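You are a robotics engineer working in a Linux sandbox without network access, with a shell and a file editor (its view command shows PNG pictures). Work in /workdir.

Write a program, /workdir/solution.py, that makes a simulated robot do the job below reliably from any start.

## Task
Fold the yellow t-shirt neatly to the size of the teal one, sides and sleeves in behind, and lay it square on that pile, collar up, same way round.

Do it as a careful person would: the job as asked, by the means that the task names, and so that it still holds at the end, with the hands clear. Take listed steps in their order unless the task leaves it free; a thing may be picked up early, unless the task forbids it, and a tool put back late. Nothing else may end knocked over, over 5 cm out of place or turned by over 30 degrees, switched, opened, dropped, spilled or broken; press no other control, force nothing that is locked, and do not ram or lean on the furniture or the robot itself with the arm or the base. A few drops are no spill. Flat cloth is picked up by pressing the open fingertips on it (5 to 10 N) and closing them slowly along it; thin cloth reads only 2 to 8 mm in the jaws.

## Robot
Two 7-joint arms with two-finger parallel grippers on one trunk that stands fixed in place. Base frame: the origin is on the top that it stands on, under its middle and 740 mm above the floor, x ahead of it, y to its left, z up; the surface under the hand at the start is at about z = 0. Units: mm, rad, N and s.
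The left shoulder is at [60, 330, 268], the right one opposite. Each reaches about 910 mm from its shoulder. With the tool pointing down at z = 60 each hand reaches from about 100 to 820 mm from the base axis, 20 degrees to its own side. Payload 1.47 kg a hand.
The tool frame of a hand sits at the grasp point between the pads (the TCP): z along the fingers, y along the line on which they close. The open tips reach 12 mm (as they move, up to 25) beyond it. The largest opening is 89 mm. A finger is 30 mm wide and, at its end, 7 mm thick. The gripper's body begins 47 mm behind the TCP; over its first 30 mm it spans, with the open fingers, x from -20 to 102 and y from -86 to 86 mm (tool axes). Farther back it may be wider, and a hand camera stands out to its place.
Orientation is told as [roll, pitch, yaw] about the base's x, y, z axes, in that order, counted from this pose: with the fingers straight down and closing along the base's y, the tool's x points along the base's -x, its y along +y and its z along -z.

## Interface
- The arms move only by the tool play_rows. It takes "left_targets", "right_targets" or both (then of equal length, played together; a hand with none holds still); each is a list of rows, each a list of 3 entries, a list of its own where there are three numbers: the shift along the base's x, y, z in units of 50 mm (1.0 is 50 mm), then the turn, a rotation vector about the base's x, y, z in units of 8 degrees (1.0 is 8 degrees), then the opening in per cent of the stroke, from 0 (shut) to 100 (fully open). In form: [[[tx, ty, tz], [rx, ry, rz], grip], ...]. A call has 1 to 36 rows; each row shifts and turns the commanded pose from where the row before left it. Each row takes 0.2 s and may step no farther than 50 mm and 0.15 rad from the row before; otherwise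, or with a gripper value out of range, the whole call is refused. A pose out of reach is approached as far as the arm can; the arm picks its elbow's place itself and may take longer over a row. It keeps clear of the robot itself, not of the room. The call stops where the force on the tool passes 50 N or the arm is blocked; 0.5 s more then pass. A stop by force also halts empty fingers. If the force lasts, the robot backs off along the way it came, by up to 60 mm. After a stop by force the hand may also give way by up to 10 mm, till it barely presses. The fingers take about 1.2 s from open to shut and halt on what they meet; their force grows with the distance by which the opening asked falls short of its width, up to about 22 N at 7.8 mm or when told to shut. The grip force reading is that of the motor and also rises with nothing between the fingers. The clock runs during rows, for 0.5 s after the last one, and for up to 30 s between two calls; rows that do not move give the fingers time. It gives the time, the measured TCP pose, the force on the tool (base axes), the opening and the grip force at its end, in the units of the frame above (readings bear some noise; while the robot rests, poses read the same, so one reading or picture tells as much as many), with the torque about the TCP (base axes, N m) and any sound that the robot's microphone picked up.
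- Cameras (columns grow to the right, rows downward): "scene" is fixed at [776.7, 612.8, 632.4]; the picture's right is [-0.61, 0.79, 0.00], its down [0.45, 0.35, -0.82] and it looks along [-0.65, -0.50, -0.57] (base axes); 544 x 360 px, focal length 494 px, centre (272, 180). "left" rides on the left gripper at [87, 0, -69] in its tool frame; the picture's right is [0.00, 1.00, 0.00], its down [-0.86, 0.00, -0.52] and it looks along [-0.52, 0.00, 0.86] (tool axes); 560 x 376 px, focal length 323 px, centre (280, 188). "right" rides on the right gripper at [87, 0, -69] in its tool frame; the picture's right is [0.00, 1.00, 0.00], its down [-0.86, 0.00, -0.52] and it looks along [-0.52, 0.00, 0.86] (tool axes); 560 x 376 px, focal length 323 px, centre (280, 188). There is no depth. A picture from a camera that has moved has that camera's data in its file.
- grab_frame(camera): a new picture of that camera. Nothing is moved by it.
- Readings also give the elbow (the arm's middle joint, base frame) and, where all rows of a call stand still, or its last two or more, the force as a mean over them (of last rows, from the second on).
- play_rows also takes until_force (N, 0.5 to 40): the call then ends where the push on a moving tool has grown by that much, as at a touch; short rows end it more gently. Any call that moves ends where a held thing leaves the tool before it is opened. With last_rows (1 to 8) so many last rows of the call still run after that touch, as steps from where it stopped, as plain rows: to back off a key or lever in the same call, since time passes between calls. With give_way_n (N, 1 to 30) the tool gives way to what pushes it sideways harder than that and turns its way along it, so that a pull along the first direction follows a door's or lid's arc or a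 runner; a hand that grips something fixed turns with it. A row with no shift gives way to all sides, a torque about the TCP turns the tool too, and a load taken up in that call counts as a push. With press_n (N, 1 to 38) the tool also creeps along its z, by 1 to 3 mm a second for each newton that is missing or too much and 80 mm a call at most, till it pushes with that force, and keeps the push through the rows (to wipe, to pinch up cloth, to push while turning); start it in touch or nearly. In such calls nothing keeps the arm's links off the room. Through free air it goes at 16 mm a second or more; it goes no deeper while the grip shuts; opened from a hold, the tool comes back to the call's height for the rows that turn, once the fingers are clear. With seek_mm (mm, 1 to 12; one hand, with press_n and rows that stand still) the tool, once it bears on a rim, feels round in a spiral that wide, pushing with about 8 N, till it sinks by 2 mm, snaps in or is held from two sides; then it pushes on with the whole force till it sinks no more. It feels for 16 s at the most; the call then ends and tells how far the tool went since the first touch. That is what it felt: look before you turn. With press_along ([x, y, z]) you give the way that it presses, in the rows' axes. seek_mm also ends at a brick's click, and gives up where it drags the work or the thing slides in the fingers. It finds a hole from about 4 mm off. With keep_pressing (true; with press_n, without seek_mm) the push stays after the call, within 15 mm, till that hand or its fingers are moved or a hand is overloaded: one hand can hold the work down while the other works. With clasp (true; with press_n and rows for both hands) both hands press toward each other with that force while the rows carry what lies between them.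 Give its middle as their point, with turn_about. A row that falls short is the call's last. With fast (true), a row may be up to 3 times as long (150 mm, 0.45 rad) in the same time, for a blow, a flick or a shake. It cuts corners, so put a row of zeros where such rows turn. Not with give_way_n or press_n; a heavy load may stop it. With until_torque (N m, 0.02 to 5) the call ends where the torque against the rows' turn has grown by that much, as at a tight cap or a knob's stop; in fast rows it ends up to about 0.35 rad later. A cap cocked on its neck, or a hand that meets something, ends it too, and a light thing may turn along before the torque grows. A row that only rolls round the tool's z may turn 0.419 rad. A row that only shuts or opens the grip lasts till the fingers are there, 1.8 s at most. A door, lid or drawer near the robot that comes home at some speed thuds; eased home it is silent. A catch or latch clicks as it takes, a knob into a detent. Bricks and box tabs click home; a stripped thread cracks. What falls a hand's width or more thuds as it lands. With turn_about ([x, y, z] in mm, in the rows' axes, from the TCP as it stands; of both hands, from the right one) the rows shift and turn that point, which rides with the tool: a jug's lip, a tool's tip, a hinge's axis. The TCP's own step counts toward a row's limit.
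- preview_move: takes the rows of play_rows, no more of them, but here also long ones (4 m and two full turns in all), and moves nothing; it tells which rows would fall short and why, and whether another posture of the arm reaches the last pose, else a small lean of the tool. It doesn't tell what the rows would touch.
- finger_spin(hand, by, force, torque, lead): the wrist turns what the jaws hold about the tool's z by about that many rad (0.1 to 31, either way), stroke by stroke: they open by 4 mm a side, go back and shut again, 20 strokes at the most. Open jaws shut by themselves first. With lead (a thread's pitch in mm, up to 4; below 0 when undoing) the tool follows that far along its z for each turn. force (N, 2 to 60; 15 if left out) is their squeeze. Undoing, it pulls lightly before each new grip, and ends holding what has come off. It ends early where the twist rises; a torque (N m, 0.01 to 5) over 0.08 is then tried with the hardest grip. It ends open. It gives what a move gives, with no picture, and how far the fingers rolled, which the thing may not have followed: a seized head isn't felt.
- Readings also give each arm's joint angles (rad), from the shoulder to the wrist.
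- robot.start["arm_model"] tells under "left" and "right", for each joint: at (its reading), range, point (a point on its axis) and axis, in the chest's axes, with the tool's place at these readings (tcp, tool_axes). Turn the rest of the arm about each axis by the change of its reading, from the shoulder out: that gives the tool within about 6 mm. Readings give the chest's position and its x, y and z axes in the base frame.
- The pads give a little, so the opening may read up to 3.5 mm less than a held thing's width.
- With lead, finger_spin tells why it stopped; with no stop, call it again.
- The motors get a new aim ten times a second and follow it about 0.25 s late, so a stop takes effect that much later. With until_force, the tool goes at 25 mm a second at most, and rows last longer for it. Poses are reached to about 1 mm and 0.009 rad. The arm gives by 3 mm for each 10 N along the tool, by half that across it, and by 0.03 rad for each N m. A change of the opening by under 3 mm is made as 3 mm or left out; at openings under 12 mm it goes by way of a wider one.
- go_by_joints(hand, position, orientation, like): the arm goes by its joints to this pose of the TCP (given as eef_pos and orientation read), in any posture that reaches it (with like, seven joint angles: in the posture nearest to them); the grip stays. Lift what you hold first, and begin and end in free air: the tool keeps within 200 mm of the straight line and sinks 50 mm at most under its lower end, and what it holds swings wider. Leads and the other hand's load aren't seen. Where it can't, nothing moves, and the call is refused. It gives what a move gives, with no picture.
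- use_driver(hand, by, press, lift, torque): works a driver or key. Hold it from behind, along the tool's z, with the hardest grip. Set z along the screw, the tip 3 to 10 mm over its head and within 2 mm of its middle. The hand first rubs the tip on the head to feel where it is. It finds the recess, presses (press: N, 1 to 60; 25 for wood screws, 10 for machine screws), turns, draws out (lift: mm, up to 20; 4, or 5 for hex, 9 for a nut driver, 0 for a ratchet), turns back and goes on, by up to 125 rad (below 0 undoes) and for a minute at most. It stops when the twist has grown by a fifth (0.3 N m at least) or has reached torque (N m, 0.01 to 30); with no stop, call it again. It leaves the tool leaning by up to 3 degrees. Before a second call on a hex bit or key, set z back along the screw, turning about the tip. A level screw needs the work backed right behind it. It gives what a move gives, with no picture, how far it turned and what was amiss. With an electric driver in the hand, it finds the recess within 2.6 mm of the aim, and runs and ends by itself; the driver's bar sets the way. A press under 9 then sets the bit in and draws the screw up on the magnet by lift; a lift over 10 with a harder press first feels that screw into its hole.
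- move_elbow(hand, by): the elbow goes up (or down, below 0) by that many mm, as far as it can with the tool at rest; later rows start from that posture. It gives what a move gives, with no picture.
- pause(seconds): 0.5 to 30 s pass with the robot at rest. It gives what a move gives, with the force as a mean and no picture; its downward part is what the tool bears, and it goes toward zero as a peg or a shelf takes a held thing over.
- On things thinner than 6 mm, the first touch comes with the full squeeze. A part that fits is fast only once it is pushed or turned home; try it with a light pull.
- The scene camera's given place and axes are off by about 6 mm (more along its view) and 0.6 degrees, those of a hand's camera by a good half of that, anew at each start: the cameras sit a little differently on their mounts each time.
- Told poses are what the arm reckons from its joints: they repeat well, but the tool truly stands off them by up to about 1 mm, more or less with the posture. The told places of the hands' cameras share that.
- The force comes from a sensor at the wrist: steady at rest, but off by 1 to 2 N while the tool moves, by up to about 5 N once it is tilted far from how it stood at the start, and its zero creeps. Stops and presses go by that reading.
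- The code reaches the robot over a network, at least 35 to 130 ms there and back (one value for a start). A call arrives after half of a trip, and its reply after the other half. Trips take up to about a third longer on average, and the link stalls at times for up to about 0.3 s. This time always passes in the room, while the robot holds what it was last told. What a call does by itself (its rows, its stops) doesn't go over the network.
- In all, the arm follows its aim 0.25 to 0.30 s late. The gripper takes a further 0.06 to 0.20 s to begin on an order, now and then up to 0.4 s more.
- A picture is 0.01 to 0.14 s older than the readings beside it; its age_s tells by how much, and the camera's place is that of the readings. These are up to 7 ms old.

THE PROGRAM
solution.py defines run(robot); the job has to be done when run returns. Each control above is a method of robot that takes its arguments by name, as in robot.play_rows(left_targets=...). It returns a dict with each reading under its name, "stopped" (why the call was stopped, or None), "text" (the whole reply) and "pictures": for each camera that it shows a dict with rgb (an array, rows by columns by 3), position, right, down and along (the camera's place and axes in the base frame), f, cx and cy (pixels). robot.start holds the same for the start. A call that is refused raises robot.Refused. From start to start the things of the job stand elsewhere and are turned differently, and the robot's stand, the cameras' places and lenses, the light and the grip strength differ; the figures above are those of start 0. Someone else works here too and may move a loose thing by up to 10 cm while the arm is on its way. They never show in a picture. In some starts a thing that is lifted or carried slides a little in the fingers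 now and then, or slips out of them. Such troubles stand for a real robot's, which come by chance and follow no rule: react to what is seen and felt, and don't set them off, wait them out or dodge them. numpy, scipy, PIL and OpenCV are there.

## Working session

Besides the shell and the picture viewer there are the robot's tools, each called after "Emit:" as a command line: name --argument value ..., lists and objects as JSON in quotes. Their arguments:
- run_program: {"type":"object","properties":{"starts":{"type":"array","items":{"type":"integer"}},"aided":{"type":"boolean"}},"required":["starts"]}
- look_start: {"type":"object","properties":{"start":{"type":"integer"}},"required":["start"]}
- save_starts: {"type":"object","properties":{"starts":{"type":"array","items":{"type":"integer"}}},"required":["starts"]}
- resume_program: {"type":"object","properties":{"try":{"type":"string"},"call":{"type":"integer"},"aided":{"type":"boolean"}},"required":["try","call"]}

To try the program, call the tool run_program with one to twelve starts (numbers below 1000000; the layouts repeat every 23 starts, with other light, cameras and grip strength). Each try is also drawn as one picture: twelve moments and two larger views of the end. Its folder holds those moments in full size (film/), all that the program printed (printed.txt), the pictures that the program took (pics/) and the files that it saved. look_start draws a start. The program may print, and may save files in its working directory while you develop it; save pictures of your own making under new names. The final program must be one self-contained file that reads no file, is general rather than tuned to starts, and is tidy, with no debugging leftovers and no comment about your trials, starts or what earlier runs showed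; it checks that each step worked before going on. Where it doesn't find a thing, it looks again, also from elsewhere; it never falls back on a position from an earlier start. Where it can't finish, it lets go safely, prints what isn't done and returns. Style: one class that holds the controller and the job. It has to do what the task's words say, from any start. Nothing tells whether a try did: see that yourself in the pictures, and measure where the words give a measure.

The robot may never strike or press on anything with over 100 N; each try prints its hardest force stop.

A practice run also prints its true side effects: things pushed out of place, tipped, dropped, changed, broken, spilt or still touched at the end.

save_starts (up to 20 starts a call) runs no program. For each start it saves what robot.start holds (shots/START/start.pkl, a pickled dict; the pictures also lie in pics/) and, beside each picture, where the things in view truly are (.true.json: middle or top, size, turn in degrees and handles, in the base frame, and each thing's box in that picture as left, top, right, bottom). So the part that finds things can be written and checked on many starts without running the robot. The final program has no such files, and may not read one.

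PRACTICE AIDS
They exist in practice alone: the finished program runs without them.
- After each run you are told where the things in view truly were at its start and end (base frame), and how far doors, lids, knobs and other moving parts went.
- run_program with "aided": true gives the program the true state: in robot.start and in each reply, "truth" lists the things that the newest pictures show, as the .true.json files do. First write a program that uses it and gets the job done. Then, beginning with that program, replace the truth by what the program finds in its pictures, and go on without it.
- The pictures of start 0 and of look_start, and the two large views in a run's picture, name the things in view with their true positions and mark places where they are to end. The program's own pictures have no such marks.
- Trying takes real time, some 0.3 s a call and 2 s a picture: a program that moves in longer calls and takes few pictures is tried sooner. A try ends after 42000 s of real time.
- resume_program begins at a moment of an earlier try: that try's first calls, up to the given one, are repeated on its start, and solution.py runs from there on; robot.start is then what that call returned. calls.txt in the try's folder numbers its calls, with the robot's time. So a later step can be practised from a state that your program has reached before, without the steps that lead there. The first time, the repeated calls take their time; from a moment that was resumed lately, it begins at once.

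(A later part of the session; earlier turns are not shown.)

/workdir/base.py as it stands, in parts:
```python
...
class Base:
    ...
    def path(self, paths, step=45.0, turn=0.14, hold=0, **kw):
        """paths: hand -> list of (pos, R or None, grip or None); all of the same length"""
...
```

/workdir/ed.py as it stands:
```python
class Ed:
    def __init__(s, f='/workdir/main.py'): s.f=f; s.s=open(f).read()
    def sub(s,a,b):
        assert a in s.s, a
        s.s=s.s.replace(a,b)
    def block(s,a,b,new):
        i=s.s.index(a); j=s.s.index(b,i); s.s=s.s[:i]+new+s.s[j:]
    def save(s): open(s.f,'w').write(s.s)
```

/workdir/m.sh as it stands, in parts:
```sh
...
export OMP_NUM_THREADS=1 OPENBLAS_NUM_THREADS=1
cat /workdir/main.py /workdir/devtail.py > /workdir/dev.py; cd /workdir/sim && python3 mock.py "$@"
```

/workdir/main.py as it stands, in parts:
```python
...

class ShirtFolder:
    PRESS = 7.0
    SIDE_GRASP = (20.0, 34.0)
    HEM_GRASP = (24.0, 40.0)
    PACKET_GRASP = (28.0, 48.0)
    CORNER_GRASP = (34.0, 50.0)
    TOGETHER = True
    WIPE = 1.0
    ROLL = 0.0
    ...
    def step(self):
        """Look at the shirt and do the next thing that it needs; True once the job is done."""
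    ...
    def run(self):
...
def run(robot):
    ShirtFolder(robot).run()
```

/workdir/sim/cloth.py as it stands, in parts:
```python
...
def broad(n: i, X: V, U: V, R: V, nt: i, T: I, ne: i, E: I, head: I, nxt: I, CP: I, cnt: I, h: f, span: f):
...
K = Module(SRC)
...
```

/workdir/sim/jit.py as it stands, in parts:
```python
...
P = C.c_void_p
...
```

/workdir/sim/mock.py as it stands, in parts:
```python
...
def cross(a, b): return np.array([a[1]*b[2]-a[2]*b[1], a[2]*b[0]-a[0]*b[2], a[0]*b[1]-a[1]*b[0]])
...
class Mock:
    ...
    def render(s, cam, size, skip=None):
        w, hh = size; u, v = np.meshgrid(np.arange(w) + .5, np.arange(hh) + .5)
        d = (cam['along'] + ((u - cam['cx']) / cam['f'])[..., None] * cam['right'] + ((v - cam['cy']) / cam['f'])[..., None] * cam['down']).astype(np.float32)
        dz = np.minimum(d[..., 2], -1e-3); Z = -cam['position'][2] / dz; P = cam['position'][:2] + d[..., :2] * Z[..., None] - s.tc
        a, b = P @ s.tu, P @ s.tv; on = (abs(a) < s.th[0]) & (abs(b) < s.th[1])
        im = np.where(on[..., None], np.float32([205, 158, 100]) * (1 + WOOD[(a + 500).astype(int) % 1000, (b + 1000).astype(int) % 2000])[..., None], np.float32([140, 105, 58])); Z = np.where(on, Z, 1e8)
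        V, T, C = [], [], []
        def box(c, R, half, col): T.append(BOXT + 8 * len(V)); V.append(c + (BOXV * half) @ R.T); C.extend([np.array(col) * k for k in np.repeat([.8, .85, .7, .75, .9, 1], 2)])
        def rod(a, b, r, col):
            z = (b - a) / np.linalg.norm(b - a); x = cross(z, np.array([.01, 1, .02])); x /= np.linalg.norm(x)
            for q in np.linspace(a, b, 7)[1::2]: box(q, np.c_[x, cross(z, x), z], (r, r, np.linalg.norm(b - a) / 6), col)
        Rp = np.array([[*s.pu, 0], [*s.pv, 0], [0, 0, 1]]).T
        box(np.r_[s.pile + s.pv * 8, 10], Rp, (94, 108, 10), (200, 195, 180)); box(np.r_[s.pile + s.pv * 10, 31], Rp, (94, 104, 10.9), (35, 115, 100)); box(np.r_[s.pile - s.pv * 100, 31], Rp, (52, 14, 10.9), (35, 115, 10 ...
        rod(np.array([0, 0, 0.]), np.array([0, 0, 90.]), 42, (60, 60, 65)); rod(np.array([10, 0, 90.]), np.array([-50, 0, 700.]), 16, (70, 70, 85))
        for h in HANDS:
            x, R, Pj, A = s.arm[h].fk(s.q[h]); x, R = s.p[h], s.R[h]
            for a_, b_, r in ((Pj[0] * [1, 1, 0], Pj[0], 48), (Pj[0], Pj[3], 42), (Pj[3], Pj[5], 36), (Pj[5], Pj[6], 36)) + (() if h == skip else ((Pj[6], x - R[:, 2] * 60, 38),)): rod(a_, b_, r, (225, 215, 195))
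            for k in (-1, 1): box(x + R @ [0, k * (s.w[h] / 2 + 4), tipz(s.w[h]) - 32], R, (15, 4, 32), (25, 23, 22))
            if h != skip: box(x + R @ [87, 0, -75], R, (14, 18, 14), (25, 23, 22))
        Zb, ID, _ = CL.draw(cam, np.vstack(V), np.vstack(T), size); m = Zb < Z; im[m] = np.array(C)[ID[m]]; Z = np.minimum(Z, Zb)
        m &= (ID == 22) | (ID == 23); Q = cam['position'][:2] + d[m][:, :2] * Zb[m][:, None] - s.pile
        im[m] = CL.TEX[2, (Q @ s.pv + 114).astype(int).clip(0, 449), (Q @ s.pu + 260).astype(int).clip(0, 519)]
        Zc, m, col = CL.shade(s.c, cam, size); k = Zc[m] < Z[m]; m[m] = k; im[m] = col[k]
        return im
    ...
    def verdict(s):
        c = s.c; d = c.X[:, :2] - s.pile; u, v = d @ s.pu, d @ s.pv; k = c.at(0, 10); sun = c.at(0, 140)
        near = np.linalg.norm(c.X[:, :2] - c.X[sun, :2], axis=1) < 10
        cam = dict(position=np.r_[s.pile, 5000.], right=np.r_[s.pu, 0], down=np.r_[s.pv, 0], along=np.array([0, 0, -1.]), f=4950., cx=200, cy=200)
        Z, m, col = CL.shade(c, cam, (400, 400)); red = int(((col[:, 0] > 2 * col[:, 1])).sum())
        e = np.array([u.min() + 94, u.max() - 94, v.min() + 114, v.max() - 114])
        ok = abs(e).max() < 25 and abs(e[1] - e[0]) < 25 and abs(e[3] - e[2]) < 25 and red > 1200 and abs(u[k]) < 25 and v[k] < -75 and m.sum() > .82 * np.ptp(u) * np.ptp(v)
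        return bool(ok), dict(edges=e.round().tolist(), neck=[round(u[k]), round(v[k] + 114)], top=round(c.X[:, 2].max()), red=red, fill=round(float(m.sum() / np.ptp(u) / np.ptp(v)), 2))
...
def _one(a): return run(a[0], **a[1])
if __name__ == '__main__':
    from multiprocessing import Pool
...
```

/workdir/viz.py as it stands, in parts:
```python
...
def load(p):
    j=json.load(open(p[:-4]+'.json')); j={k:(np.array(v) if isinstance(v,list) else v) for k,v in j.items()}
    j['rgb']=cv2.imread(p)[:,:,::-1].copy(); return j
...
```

View /tmp/s.png

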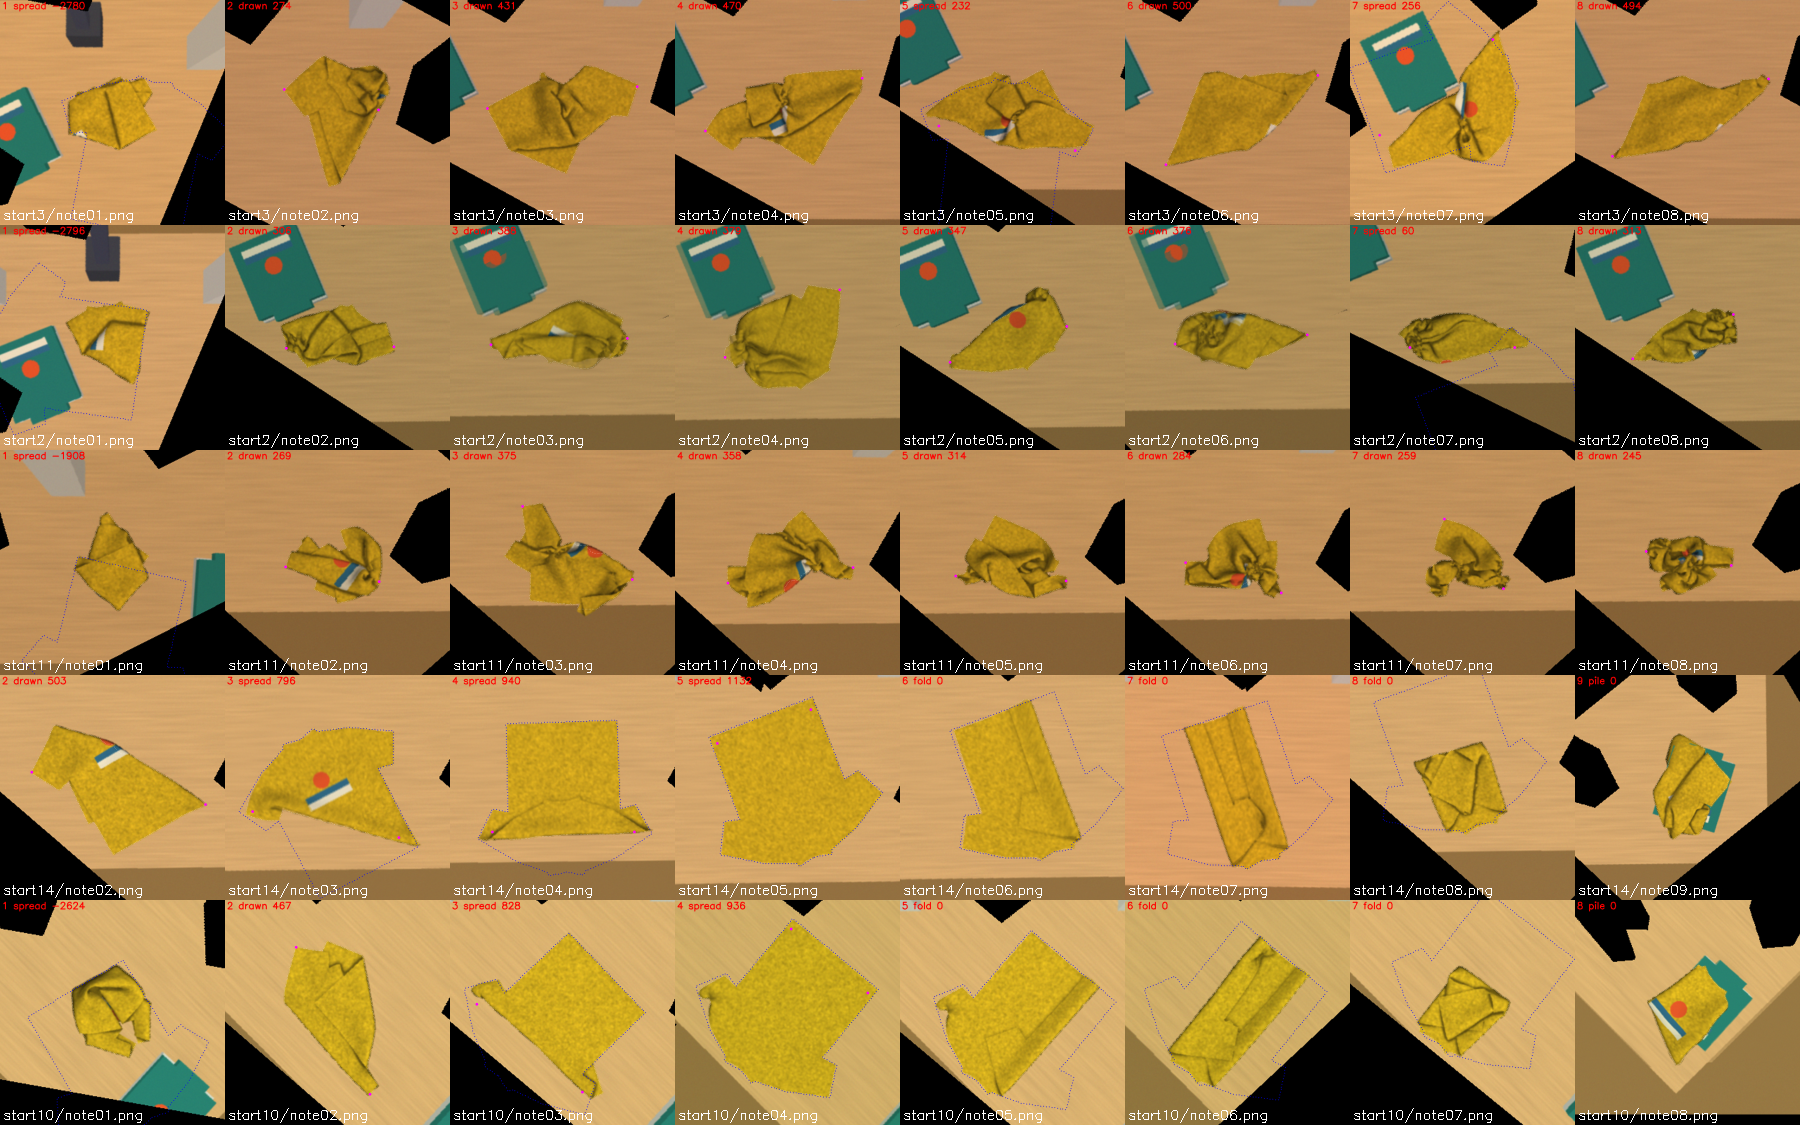

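```bash
cd /workdir && sed -n 1,260p sim/cloth.py
```

```text
import numpy as np, cv2
from scipy.spatial import Delaunay
from jit import Module
SRC = '''
def _closest(p: v, a: v, b: v, c: v) -> v:
    ab = b - a
    ac = c - a
    ap = p - a
    d1 = dot(ab, ap)
    d2 = dot(ac, ap)
    if d1 <= 0 and d2 <= 0: return vec(1, 0, 0)
    d3 = dot(ab, p - b)
    d4 = dot(ac, p - b)
    if d3 >= 0 and d4 <= d3: return vec(0, 1, 0)
    vc = d1 * d4 - d3 * d2
    if vc <= 0 and d1 >= 0 and d3 <= 0:
        t = d1 / (d1 - d3)
        return vec(1 - t, t, 0)
    d5 = dot(ab, p - c)
    d6 = dot(ac, p - c)
    if d6 >= 0 and d5 <= d6: return vec(0, 0, 1)
    vb = d5 * d2 - d1 * d6
    if vb <= 0 and d2 >= 0 and d6 <= 0:
        t = d2 / (d2 - d6)
        return vec(1 - t, 0, t)
    va = d3 * d6 - d5 * d4
    if va <= 0 and d4 - d3 >= 0 and d5 - d6 >= 0:
        t = (d4 - d3) / (d4 - d3 + d5 - d6)
        return vec(0, 1 - t, t)
    s = 1 / (va + vb + vc + 1e-12)
    return vec(va * s, vb * s, vc * s)

def _hash(a: i, b: i, c: i) -> i:
    return (a * 73856093 ^ b * 19349663 ^ c * 83492791) & 8191

def broad(n: i, X: V, U: V, R: V, nt: i, T: I, ne: i, E: I, head: I, nxt: I, CP: I, cnt: I, h: f, span: f):
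    cell = 20.0
    for k in range(8192): head[k] = -1
    for k in range(n):
        p = X[k] / cell
        q = _hash(int(floor(p.x)), int(floor(p.y)), int(floor(p.z)))
        nxt[k] = head[q]
        head[q] = k
    m = 0
    for t in range(nt):
        a, b, c = T[3 * t], T[3 * t + 1], T[3 * t + 2]
        mid = (X[a] + X[b] + X[c]) / 3
        rm = (R[a] + R[b] + R[c]) / 3
        lo = (mid - 17) / cell
        hi = (mid + 17) / cell
        for x in range(int(floor(lo.x)), int(floor(hi.x)) + 1):
            for y in range(int(floor(lo.y)), int(floor(hi.y)) + 1):
                for z in range(int(floor(lo.z)), int(floor(hi.z)) + 1):
                    k = head[_hash(x, y, z)]
                    for it in range(400):
                        if k < 0: break
                        d = X[k] - mid
                        r = R[k] - rm
                        if dot(d, d) < 380 and dot(r, r) > 260:
                            w = _closest(X[k], X[a], X[b], X[c])
                            d = X[k] - X[a] * w.x - X[b] * w.y - X[c] * w.z
                            u = U[k] - U[a]
                            lim = h + 1.5 + sqrt(dot(u, u)) * span
                            if dot(d, d) < lim * lim and m < 59000:
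                                CP[2 * m] = k
                                CP[2 * m + 1] = t
                                m += 1
                        k = nxt[k]
    cnt[0] = m
    for k in range(8192): head[k] = -1
    for k in range(ne):
        p = (X[E[2 * k]] + X[E[2 * k + 1]]) / (2 * cell)
        q = _hash(int(floor(p.x)), int(floor(p.y)), int(floor(p.z)))
        nxt[k] = head[q]
        head[q] = k
    for e in range(ne):
        a, b = E[2 * e], E[2 * e + 1]
        mid = (X[a] + X[b]) / 2
        rm = (R[a] + R[b]) / 2
        lo = (mid - 13) / cell
        hi = (mid + 13) / cell
        for x in range(int(floor(lo.x)), int(floor(hi.x)) + 1):
            for y in range(int(floor(lo.y)), int(floor(hi.y)) + 1):
                for z in range(int(floor(lo.z)), int(floor(hi.z)) + 1):
                    k = head[_hash(x, y, z)]
                    for it in range(900):
                        if k <= e: break
                        c, g = E[2 * k], E[2 * k + 1]
                        d = (X[c] + X[g]) / 2 - mid
                        r = (R[c] + R[g]) / 2 - rm
                        if dot(d, d) < 190 and dot(r, r) > 330:
                            w = _segs(X[a], X[b], X[c], X[g])
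                            if w.x > -0.1 and w.x < 1.1 and w.y > -0.1 and w.y < 1.1:
                                d = X[a] + (X[b] - X[a]) * w.x - X[c] - (X[g] - X[c]) * w.y
                                u = U[c] - U[a]
                                lim = h + 0.5 + sqrt(dot(u, u)) * span
                                if dot(d, d) < lim * lim and m < 59000:
                                    CP[2 * m] = e
                                    CP[2 * m + 1] = k
                                    m += 1
                        k = nxt[k]
    cnt[1] = m

def _segs(a: v, b: v, c: v, g: v) -> v:
    u = b - a
    w = g - c
    r = a - c
    A = dot(u, u)
    B = dot(u, w)
    D = dot(w, w)
    den = A * D - B * B
    if den < 0.03 * A * D: return vec(-9, -9, 0)
    return vec((B * dot(w, r) - D * dot(u, r)) / den, (A * dot(w, r) - B * dot(u, r)) / den, 0)

def _box(p: v, O: F, o: i) -> v:
    x = (p.x - O[o]) * O[o + 2] + (p.y - O[o + 1]) * O[o + 3]
    y = (p.y - O[o + 1]) * O[o + 2] - (p.x - O[o]) * O[o + 3]
    r = O[o + 8]
    z = p.z - O[o + 6]
    qx = abs(x) - O[o + 4] + r
    qy = abs(y) - O[o + 5] + r
    qz = abs(z) - O[o + 7] + r
    ax, ay, az = max(qx, 0.0), max(qy, 0.0), max(qz, 0.0)
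    d = sqrt(ax * ax + ay * ay + az * az)
    if d < 1e-6:
        d = max(qx, max(qy, qz))
        ax, ay, az = (1.0 if d == qx else 0.0), (1.0 if d == qy else 0.0), (1.0 if d == qz else 0.0)
    else:
        ax, ay, az = ax / d, ay / d, az / d
    ax = ax if x > 0 else -ax
    ay = ay if y > 0 else -ay
    return vec(ax * O[o + 2] - ay * O[o + 3], ax * O[o + 3] + ay * O[o + 2], az if z > 0 else -az, d - r)

def advance(n: i, X: V, U: V, Q: V, W: F, G: V, A: V, nt: i, T: I, ne: i, E: I, L0: F, nb: i, Bi: I, Bk: V,
            CP: I, cnt: I, CI: I, CW: V, CN: V, no: i, O: F, P: F, steps: i):
    dt, h, kb, damp, mu = P[0], P[1], P[2], P[3], P[4]
    for blk in range(steps // 4):
        m = 0
        for j in range(cnt[1]):
            k, t = CP[2 * j], CP[2 * j + 1]
            hh = h
            if j < cnt[0]:
                a, b, c = T[3 * t], T[3 * t + 1], T[3 * t + 2]
                w = _closest(X[k], X[a], X[b], X[c])
                w = vec(1, -w.x, -w.y, -w.z)
            else:
                a, b, c = E[2 * k + 1], E[2 * t], E[2 * t + 1]
                k = E[2 * k]
                w = _segs(X[k], X[a], X[b], X[c])
                if w.x < 0.05 or w.x > 0.95 or w.y < 0.05 or w.y > 0.95: continue
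                w = vec(1 - w.x, w.x, w.y - 1, -w.y)
                hh = 0.8 * h
            d = X[k] * w.x + X[a] * w.y + X[b] * w.z + X[c] * w.w
            l = sqrt(dot(d, d))
            if l < 1e-4: continue
            d = d / l
            if l + 4 * dt * min(0.0, dot(d, U[k] * w.x + U[a] * w.y + U[b] * w.z + U[c] * w.w)) > hh + 0.3: continue
            s = W[k] * w.x * w.x + W[a] * w.y * w.y + W[b] * w.z * w.z + W[c] * w.w * w.w
            if s < 0.1: continue
            CI[4 * m], CI[4 * m + 1], CI[4 * m + 2], CI[4 * m + 3] = k, a, b, c
            CW[m] = w
            CN[2 * m] = d
            CN[2 * m + 1] = vec(1 / s, min(hh, l + 0.15), 0)
            m += 1
        cnt[2] = m
        for sub in range(4):
            for j in range(nb):
                a, b, c, k = Bi[4 * j], Bi[4 * j + 1], Bi[4 * j + 2], Bi[4 * j + 3]
                w = Bk[j]
                d = ((X[a] + U[a] * P[5]) * w.x + (X[b] + U[b] * P[5]) * w.y + (X[c] + U[c] * P[5]) * w.z + (X[k] + U[k] * P[5]) * w.w) * (kb * dt)
                U[a] -= d * w.x
                U[b] -= d * w.y
                U[c] -= d * w.z
                U[k] -= d * w.w
            left = steps - blk * 4 - sub
            for k in range(n):
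                Q[k] = X[k]
                if W[k] == 0:
                    X[k] += (G[k] - X[k]) / left
                else:
                    X[k] += (U[k] * (1 - damp * dt) + A[k] * dt) * dt
            for j in range(ne):
                e = j
                a, b = E[2 * e], E[2 * e + 1]
                s = W[a] + W[b]
                if s == 0: continue
                d = X[b] - X[a]
                l = sqrt(dot(d, d)) + 1e-9
                cc = l - L0[e]
                d = d * (cc * (P[6] if cc > 0 else P[7]) / (l * s))
                X[a] += d * W[a]
                X[b] -= d * W[b]
            for j in range(m):
                k, a, b, c = CI[4 * j], CI[4 * j + 1], CI[4 * j + 2], CI[4 * j + 3]
                w = CW[j]
                nn = CN[2 * j]
                d = X[k] * w.x + X[a] * w.y + X[b] * w.z + X[c] * w.w
                pen = CN[2 * j + 1].y - dot(d, nn)
                if pen <= 0: continue
                d = d - (Q[k] * w.x + Q[a] * w.y + Q[b] * w.z + Q[c] * w.w)
                d = d - nn * dot(d, nn)
                l = sqrt(dot(d, d)) + 1e-12
                d = (nn * pen - d * min(1.0, mu * pen / l)) * CN[2 * j + 1].x
                X[k] += d * (w.x * W[k])
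                X[a] += d * (w.y * W[a])
                X[b] += d * (w.z * W[b])
                X[c] += d * (w.w * W[c])
            for k in range(n):
                if W[k] > 0 and X[k].z < 270:
                    for o in range(no):
                        if X[k].z > O[10 * o + 6] + O[10 * o + 7] + h: continue
                        w = _box(X[k], O, 10 * o)
                        pen = h / 2 - w.w
                        if pen > 0:
                            nn = vec(w.x, w.y, w.z)
                            d = X[k] - Q[k]
                            d = d - nn * dot(d, nn)
                            l = sqrt(dot(d, d)) + 1e-12
                            X[k] += nn * min(pen, 0.6) - d * min(1.0, O[10 * o + 9] * pen / l)
                U[k] = (X[k] - Q[k]) / dt

def raster(nt: i, S: V, T: I, Wd: i, Ht: i, Z: F, ID: I, BC: F):
    for t in range(nt):
        a, b, c = S[T[3 * t]], S[T[3 * t + 1]], S[T[3 * t + 2]]
        if a.z < 15 or b.z < 15 or c.z < 15: continue
        den = (b.x - a.x) * (c.y - a.y) - (c.x - a.x) * (b.y - a.y)
        if abs(den) < 1e-9: continue
        lo = min(a, min(b, c))
        hi = max(a, max(b, c))
        for y in range(max(0, int(lo.y - 0.5)), min(Ht, int(hi.y) + 1)):
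            for x in range(max(0, int(lo.x - 0.5)), min(Wd, int(hi.x) + 1)):
                px, py = x + 0.5 - a.x, y + 0.5 - a.y
                u = (px * (c.y - a.y) - (c.x - a.x) * py) / den
                w = ((b.x - a.x) * py - px * (b.y - a.y)) / den
                if u < 0 or w < 0 or u + w > 1: continue
                z = 1 / ((1 - u - w) / a.z + u / b.z + w / c.z)
                k = y * Wd + x
                if z < Z[k]:
                    Z[k] = z
                    ID[k] = t
                    BC[2 * k] = u * z / b.z
                    BC[2 * k + 1] = w * z / c.z
'''
K = Module(SRC)
HALF = np.array([(0, 10), (25, 8), (49, 0), (55, 12), (140, 44), (248, 112), (204, 196), (160, 186), (158, 437), (0, 437)], float)
OUT = np.vstack([HALF, HALF[-2:0:-1] * [-1, 1]])


def mesh(l=12.0):
    b = np.vstack([np.linspace(p, q, max(1, round(np.linalg.norm(q - p) / l)), endpoint=False) for p, q in zip(OUT, np.roll(OUT, -1, 0))])
    poly = OUT.astype(np.float32)
    rng = np.random.default_rng(0)
    g = [(l * (i + j % 2 / 2), j * l * .866) + rng.normal(0, .5, 2) for j in range(50) for i in range(-25, 25)]
    g = np.array([p for p in g if cv2.pointPolygonTest(poly, tuple(p), True) > .6 * l])
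    P = np.vstack([b, g])
    T = Delaunay(P).simplices
    T = T[[cv2.pointPolygonTest(poly, tuple(c), True) > .5 for c in P[T].mean(1)]]
    return P, T.astype(np.int32)
```

```bash
cd /workdir && sed -n 260,312p sim/cloth.py; grep -E "NOTE|preview|plan" /tmp/mock/start14/log.txt | cut -c1-200 | tail -22
```

```text
class Cloth:
    def __init__(s, c=21.0, mu=0.6, h=4.0):
        s.uv, s.T = mesh(); n = s.n = len(s.uv)
        s.R = np.zeros((n, 4)); s.R[:, :2] = s.uv
        ed = {}
        for t in s.T:
            for k in range(3): ed.setdefault(tuple(sorted((t[k], t[(k + 1) % 3]))), []).append(t[(k + 2) % 3])
        keys = list(ed); np.random.default_rng(1).shuffle(keys)
        s.E = np.array(keys, np.int32); s.L0 = np.linalg.norm(s.uv[s.E[:, 0]] - s.uv[s.E[:, 1]], axis=1)
        cr = lambda a, b: abs(a[0] * b[1] - a[1] * b[0]); cot = lambda a, b: a @ b / cr(a, b)
        Bi, Bk = [], []
        for (a, b) in keys:
            if len(ed[a, b]) < 2: continue
            p, q = ed[a, b]; x0, x1, x2, x3 = s.uv[[a, b, p, q]]
            e0, e1, e2, e3, e4 = x1 - x0, x2 - x0, x3 - x0, x2 - x1, x3 - x1
            c1, c2, c3, c4 = cot(e0, e1), cot(e0, e2), cot(-e0, e3), cot(-e0, e4)
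            Bi.append((a, b, p, q)); Bk.append(np.array([c3 + c4, c1 + c2, -c1 - c3, -c2 - c4]) * np.sqrt(2 / (cr(e0, e1) + cr(e0, e2))))
        s.Bi, s.Bk = np.array(Bi, np.int32), np.array(Bk)
        area = cv2.contourArea(OUT.astype(np.float32)) / n
        s.P = np.array([1e-3, h, 9810 * c ** 3 / area, 2.5, mu, 0.002, 1.0, 0.25])
        s.X = s.R.copy(); s.U, s.Q, s.G, s.A = (np.zeros((n, 4)) for _ in range(4)); s.A[:, 2] = -9810
        s.W = np.ones(n); s.head = np.zeros(8192, np.int32); s.nxt = np.zeros(len(s.E), np.int32)
        s.CP = np.zeros(120000, np.int32); s.cnt = np.zeros(3, np.int32); s.CI = np.zeros(240000, np.int32)
        s.CW = np.zeros((60000, 4)); s.CN = np.zeros((120000, 4))
        s.O = np.array([[0, 0, 1, 0, 3000, 3000, -50, 50, 3, .5]], float)

    def step(s, steps=20):
        K.broad(s.n, s.X, s.U, s.R, len(s.T), s.T, len(s.E), s.E, s.head, s.nxt, s.CP, s.cnt, s.P[1], steps * s.P[0])
        K.advance(s.n, s.X, s.U, s.Q, s.W, s.G, s.A, len(s.T), s.T, len(s.E), s.E, s.L0, len(s.Bi), s.Bi, s.Bk,
                  s.CP, s.cnt, s.CI, s.CW, s.CN, len(s.O), s.O, s.P, steps)

    def at(s, u, v): return int(np.argmin(np.linalg.norm(s.uv - [u, v], axis=1)))


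def texture():
    im = np.zeros((450, 520, 3), np.float32); im[:] = (205, 160, 25)
    im *= 1 + cv2.GaussianBlur(np.random.default_rng(0).normal(0, .35, (450, 520)).astype(np.float32), (0, 0), 2)[..., None]
    back = im.copy()
    def pr(im):
        cv2.circle(im, (260, 140), 24, (225, 80, 35), -1)
        im[168:190, 193:328] = (45, 100, 125); im[186:206, 193:328] = (232, 218, 185)
    pr(im)
    teal = np.zeros((450, 520, 3), np.float32); teal[:] = (35, 115, 100); pr(teal)
    return np.stack([back, im, teal])
TEX = texture()


def draw(cam, X, T, size):
    d = X[:, :3] - cam['position']; z = d @ cam['along']; zz = np.where(abs(z) < 1e-6, 1e-6, z)
    S = np.zeros((len(X), 4)); S[:, 0] = cam['cx'] + cam['f'] * (d @ cam['right']) / zz; S[:, 1] = cam['cy'] + cam['f'] * (d @ cam['down']) / zz; S[:, 2] = z
    w, h = size; Z = np.full((h, w), 1e9); ID = np.full((h, w), -1, np.int32); BC = np.zeros((h, w, 2))
    K.raster(len(T), S, np.ascontiguousarray(T, np.int32), w, h, Z, ID, BC)
NOTE 1 spread score=-2104.0 hems=[0.0, 0.0] sleeves=[0.0, 0.0] front=0.0 flat=0.0 ends=[] at (428+245j) 16
NOTE 2 drawn score=502.57 ends=[(501.73+297.33j), (409.3-196.67j)]
  plan span 463 cost 1 at (555+0j) way -10 side -1
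NOTE 3 spread score=796.0 hems=[0.0, 1.0] sleeves=[1.0, 1.0] front=1.0 flat=0.0 ends=[(591.8+208.4j), (518.2-208.4j)] at (305-79j) 28
  plan span 445 cost 5 at (600+0j) way -0 side -1
NOTE 4 spread score=940.0 hems=[1.0, 1.0] sleeves=[1.0, 1.0] front=0.0 flat=0.0 ends=[(600+202.8j), (599.9-202.8j)] at (724+8j) -178
  plan span 282 cost 5 at (240-45j) way -160 side 1
NOTE 5 spread score=1132.0 hems=[1.0, 1.0] sleeves=[1.0, 1.0] front=0.0 flat=1.0 ends=[(191.8+87.6j), (288.3-177.6j)] at (621+102j) -159
NOTE 6 fold folds=[1.0] misfit=11.13 box=[329.31, 444.93] at (620+97j) -160
NOTE 7 fold folds=[1.0, -1.0] misfit=9.64 box=[182.15, 446.46] at (627+94j) -162
  #139 preview fold_half/flip/take/plan_take/approach/feasible: would fall short: row 4 (the arm would meet the other arm)
  #140 preview fold_half/flip/take/plan_take/approach/feasible: would fall short: row 4 (the arm would meet the other arm)
NOTE 8 fold folds=[1.0, -1.0, 0.0] misfit=17.68 box=[210.0, 243.59] at (616+88j) -160
NOTE 9 pile low=[5.0, -13.06] high=[14.36, 47.51] at (441+636j) -17
```

```bash
cd /workdir && python3 - <<'E'
from ed import Ed
e=Ed('sim/cloth.py')
e.sub("""    def step(s, steps=20):
        K.broad(s.n, s.X, s.U, s.R, len(s.T), s.T, len(s.E), s.E, s.head, s.nxt, s.CP, s.cnt, s.P[1], steps * s.P[0])
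""","""    def step(s, steps=20):
        if s.X[:, 2].max() > 440 and s.X[:, 2].min() > 8: s.cnt[:] = 0
        else: K.broad(s.n, s.X, s.U, s.R, len(s.T), s.T, len(s.E), s.E, s.head, s.nxt, s.CP, s.cnt, s.P[1], steps * s.P[0])
""")
e.save()
E
cat > t_stack.py <<'E'
"""python t_stack.py make | try 'variants' : stack experiments from stored packets"""
import sys, os, pickle, copy, numpy as np, cv2
sys.path.insert(0,'/workdir/sim'); os.makedirs('/tmp/st',exist_ok=True); os.chdir('/tmp/st')
import mock, cloth as CL
from multiprocessing import Pool
cv2.setNumThreads(1)
g=dict(__name__='sol'); exec(open('/workdir/main.py').read()+(open('/workdir/xtra.py').read() if os.path.exists('/workdir/xtra.py') else ''),g)
class Stop(Exception): pass
def near(m,centre,az,size=(220,170),dist=900,el=.5):
    al=np.array([-np.cos(az)*np.cos(el),-np.sin(az)*np.cos(el),-np.sin(el)]); r=np.array([-np.sin(az),np.cos(az),0])
    cam=dict(position=centre-al*dist,along=al,right=r,down=np.cross(al,r),f=size[0]*dist/480,cx=size[0]/2,cy=size[1]/2)
    return m.render(cam,size).clip(0,255).astype(np.uint8)
def make(a):
    name,start,flat,c,kn=a
    m=mock.Mock(start,None,flat=flat,c=c); j=g['ShirtFolder'](m); j.__dict__.update(kn)
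    def stop(): raise Stop
    j.stack=stop
    try: j.run()
    except Stop: pass
    d={k:(tuple(v) if isinstance(v,tuple) else v) for k,v in j.__dict__.items() if k not in('robot','stack')}
    pickle.dump((m,d),open(f'{name}.pkl','wb')); cen=m.c.X[:,:3].mean(0)
    return np.hstack([near(m,cen,0,(330,300),el=1.5),near(m,cen,2,(330,300))])
def tri(a):
    name,kn=a
    m,d=pickle.load(open(f'{name}.pkl','rb')); j=g['ShirtFolder'](m); j.__dict__.update(d); j.__dict__.update(kn)
    j.frame,j.pile,j.view=g['Frame'](*j.frame),g['Frame'](*j.pile),g['View'](*j.view)
    F=[]; m.out='x'; az=m.pyaw+.5
    def snap(): F.append(near(m,m.c.X[:,:3].mean(0),az))
    m.snap=snap
    try: getattr(j,kn.get('do','stack'))()
    except g['Hitch'] as e: print('hitch',e)
    ok,v=m.verdict(); print(name,kn,ok,v,m.warn,flush=True)
    F=[F[int(i)] for i in np.linspace(min(3,len(F)-1),len(F)-2,7)]+[near(m,np.r_[m.pile,42],m.pyaw-1.57,el=1.55,dist=3000)] if F else [np.zeros((170,220,3),np.uint8)]*8
    im=np.hstack(F); cv2.putText(im,f'{name} {kn} {ok}',(3,14),0,.5,(255,255,255),1); return im
if __name__=='__main__':
    with Pool(2) as p: R=p.map(make if sys.argv[1]=='make' else tri,eval(sys.argv[2]),1)
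    cv2.imwrite('/tmp/s.png',np.vstack(R)[...,::-1])
E
export OMP_NUM_THREADS=1 OPENBLAS_NUM_THREADS=1; time python3 t_stack.py make "[('a',20,(430,-130,0,1),17,{}),('b',20,(430,-130,0,1),23,{})]"
```

```text
Trying again: the fingers caught no cloth.
Not done: the yellow shirt does not lie folded on the pile.
real	1m6.063s
user	1m17.853s
sys	0m0.862s
```

View /tmp/s.png

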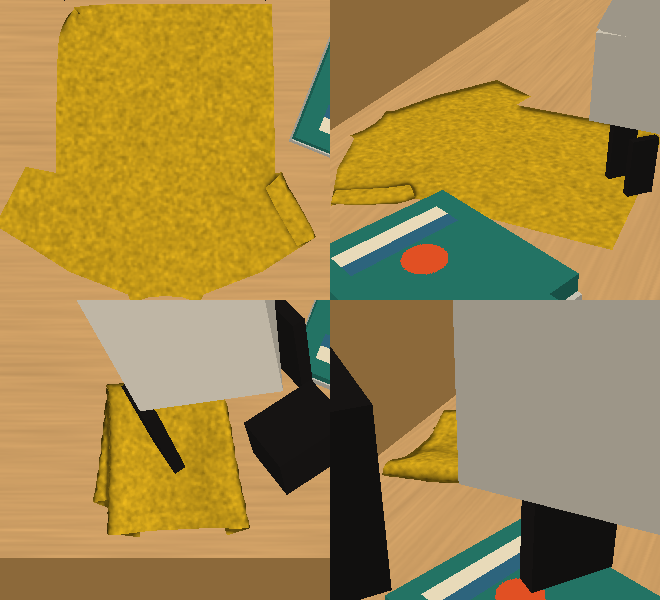

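```bash
cd /workdir && python3 - <<'E'
from ed import Ed
e=Ed('sim/mock.py')
e.sub("if h == skip else ((Pj[6], x - R[:, 2] * 60, 38),)): rod(a_, b_, r, (225, 215, 195))","if h == skip else ((Pj[6], x - R[:, 2] * 60, 38),)): skip == 'arms' or rod(a_, b_, r, (225, 215, 195))")
e.sub("if h != skip: box(x + R @ [87","if h != skip != 'arms': box(x + R @ [87")
e.sub("            for k in (-1, 1): box(x + R","            for k in (-1, 1) * (skip != 'arms' or x[2] < s.c.X[:, 2].max() + 120): box(x + R")
e.save()
e=Ed('t_stack.py'); e.sub("m.render(cam,size)","m.render(cam,size,'arms')"); e.save()
e=Ed('sim/mock.py'); e.sub("(-1, 1) * (skip != 'arms' or x[2] < s.c.X[:, 2].max() + 120)","(-1, 1) * int(skip != 'arms' or x[2] < s.c.X[:, 2].max() + 120)"); e.save()
E
export OMP_NUM_THREADS=1 OPENBLAS_NUM_THREADS=1; time python3 t_stack.py make "[('a',20,(430,-130,0,-1),17,{}),('b',20,(430,-130,0,-1),23,{})]"; cp /tmp/s.png /tmp/s0.png; python3 t_stack.py try "[(n,k) for k in ({},dict(DRAG=60.),dict(TWO_STACK=True),dict(PACKET_GRASP=(45.,65.))) for n in 'ab']"
```

```text
b {} False {'edges': [-124.0, 42.0, 58.0, 57.0], 'neck': [5, 72], 'top': 75, 'red': 1781, 'fill': 0.7} []
a {} False {'edges': [-27.0, 27.0, -5.0, 30.0], 'neck': [7, 99], 'top': 90, 'red': 857, 'fill': 0.67} []
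a {'DRAG': 60.0} False {'edges': [-75.0, 47.0, 32.0, 48.0], 'neck': [70, 75], 'top': 62, 'red': 1772, 'fill': 0.7} []
b {'DRAG': 60.0} False {'edges': [-44.0, 53.0, 45.0, 37.0], 'neck': [76, 66], 'top': 66, 'red': 1787, 'fill': 0.8} []
b {'TWO_STACK': True} False {'edges': [-124.0, 42.0, 58.0, 57.0], 'neck': [5, 72], 'top': 75, 'red': 1781, 'fill': 0.7} []
a {'TWO_STACK': True} False {'edges': [-27.0, 27.0, -5.0, 30.0], 'neck': [7, 99], 'top': 90, 'red': 857, 'fill': 0.67} []
b {'PACKET_GRASP': (45.0, 65.0)} False {'edges': [-59.0, 30.0, 21.0, 43.0], 'neck': [-39, 82], 'top': 84, 'red': 1421, 'fill': 0.66} []
a {'PACKET_GRASP': (45.0, 65.0)} False {'edges': [-30.0, 76.0, 45.0, 77.0], 'neck': [80, 134], 'top': 63, 'red': 1482, 'fill': 0.64} []
real	0m13.092s
user	0m24.237s
sys	0m0.377s
```

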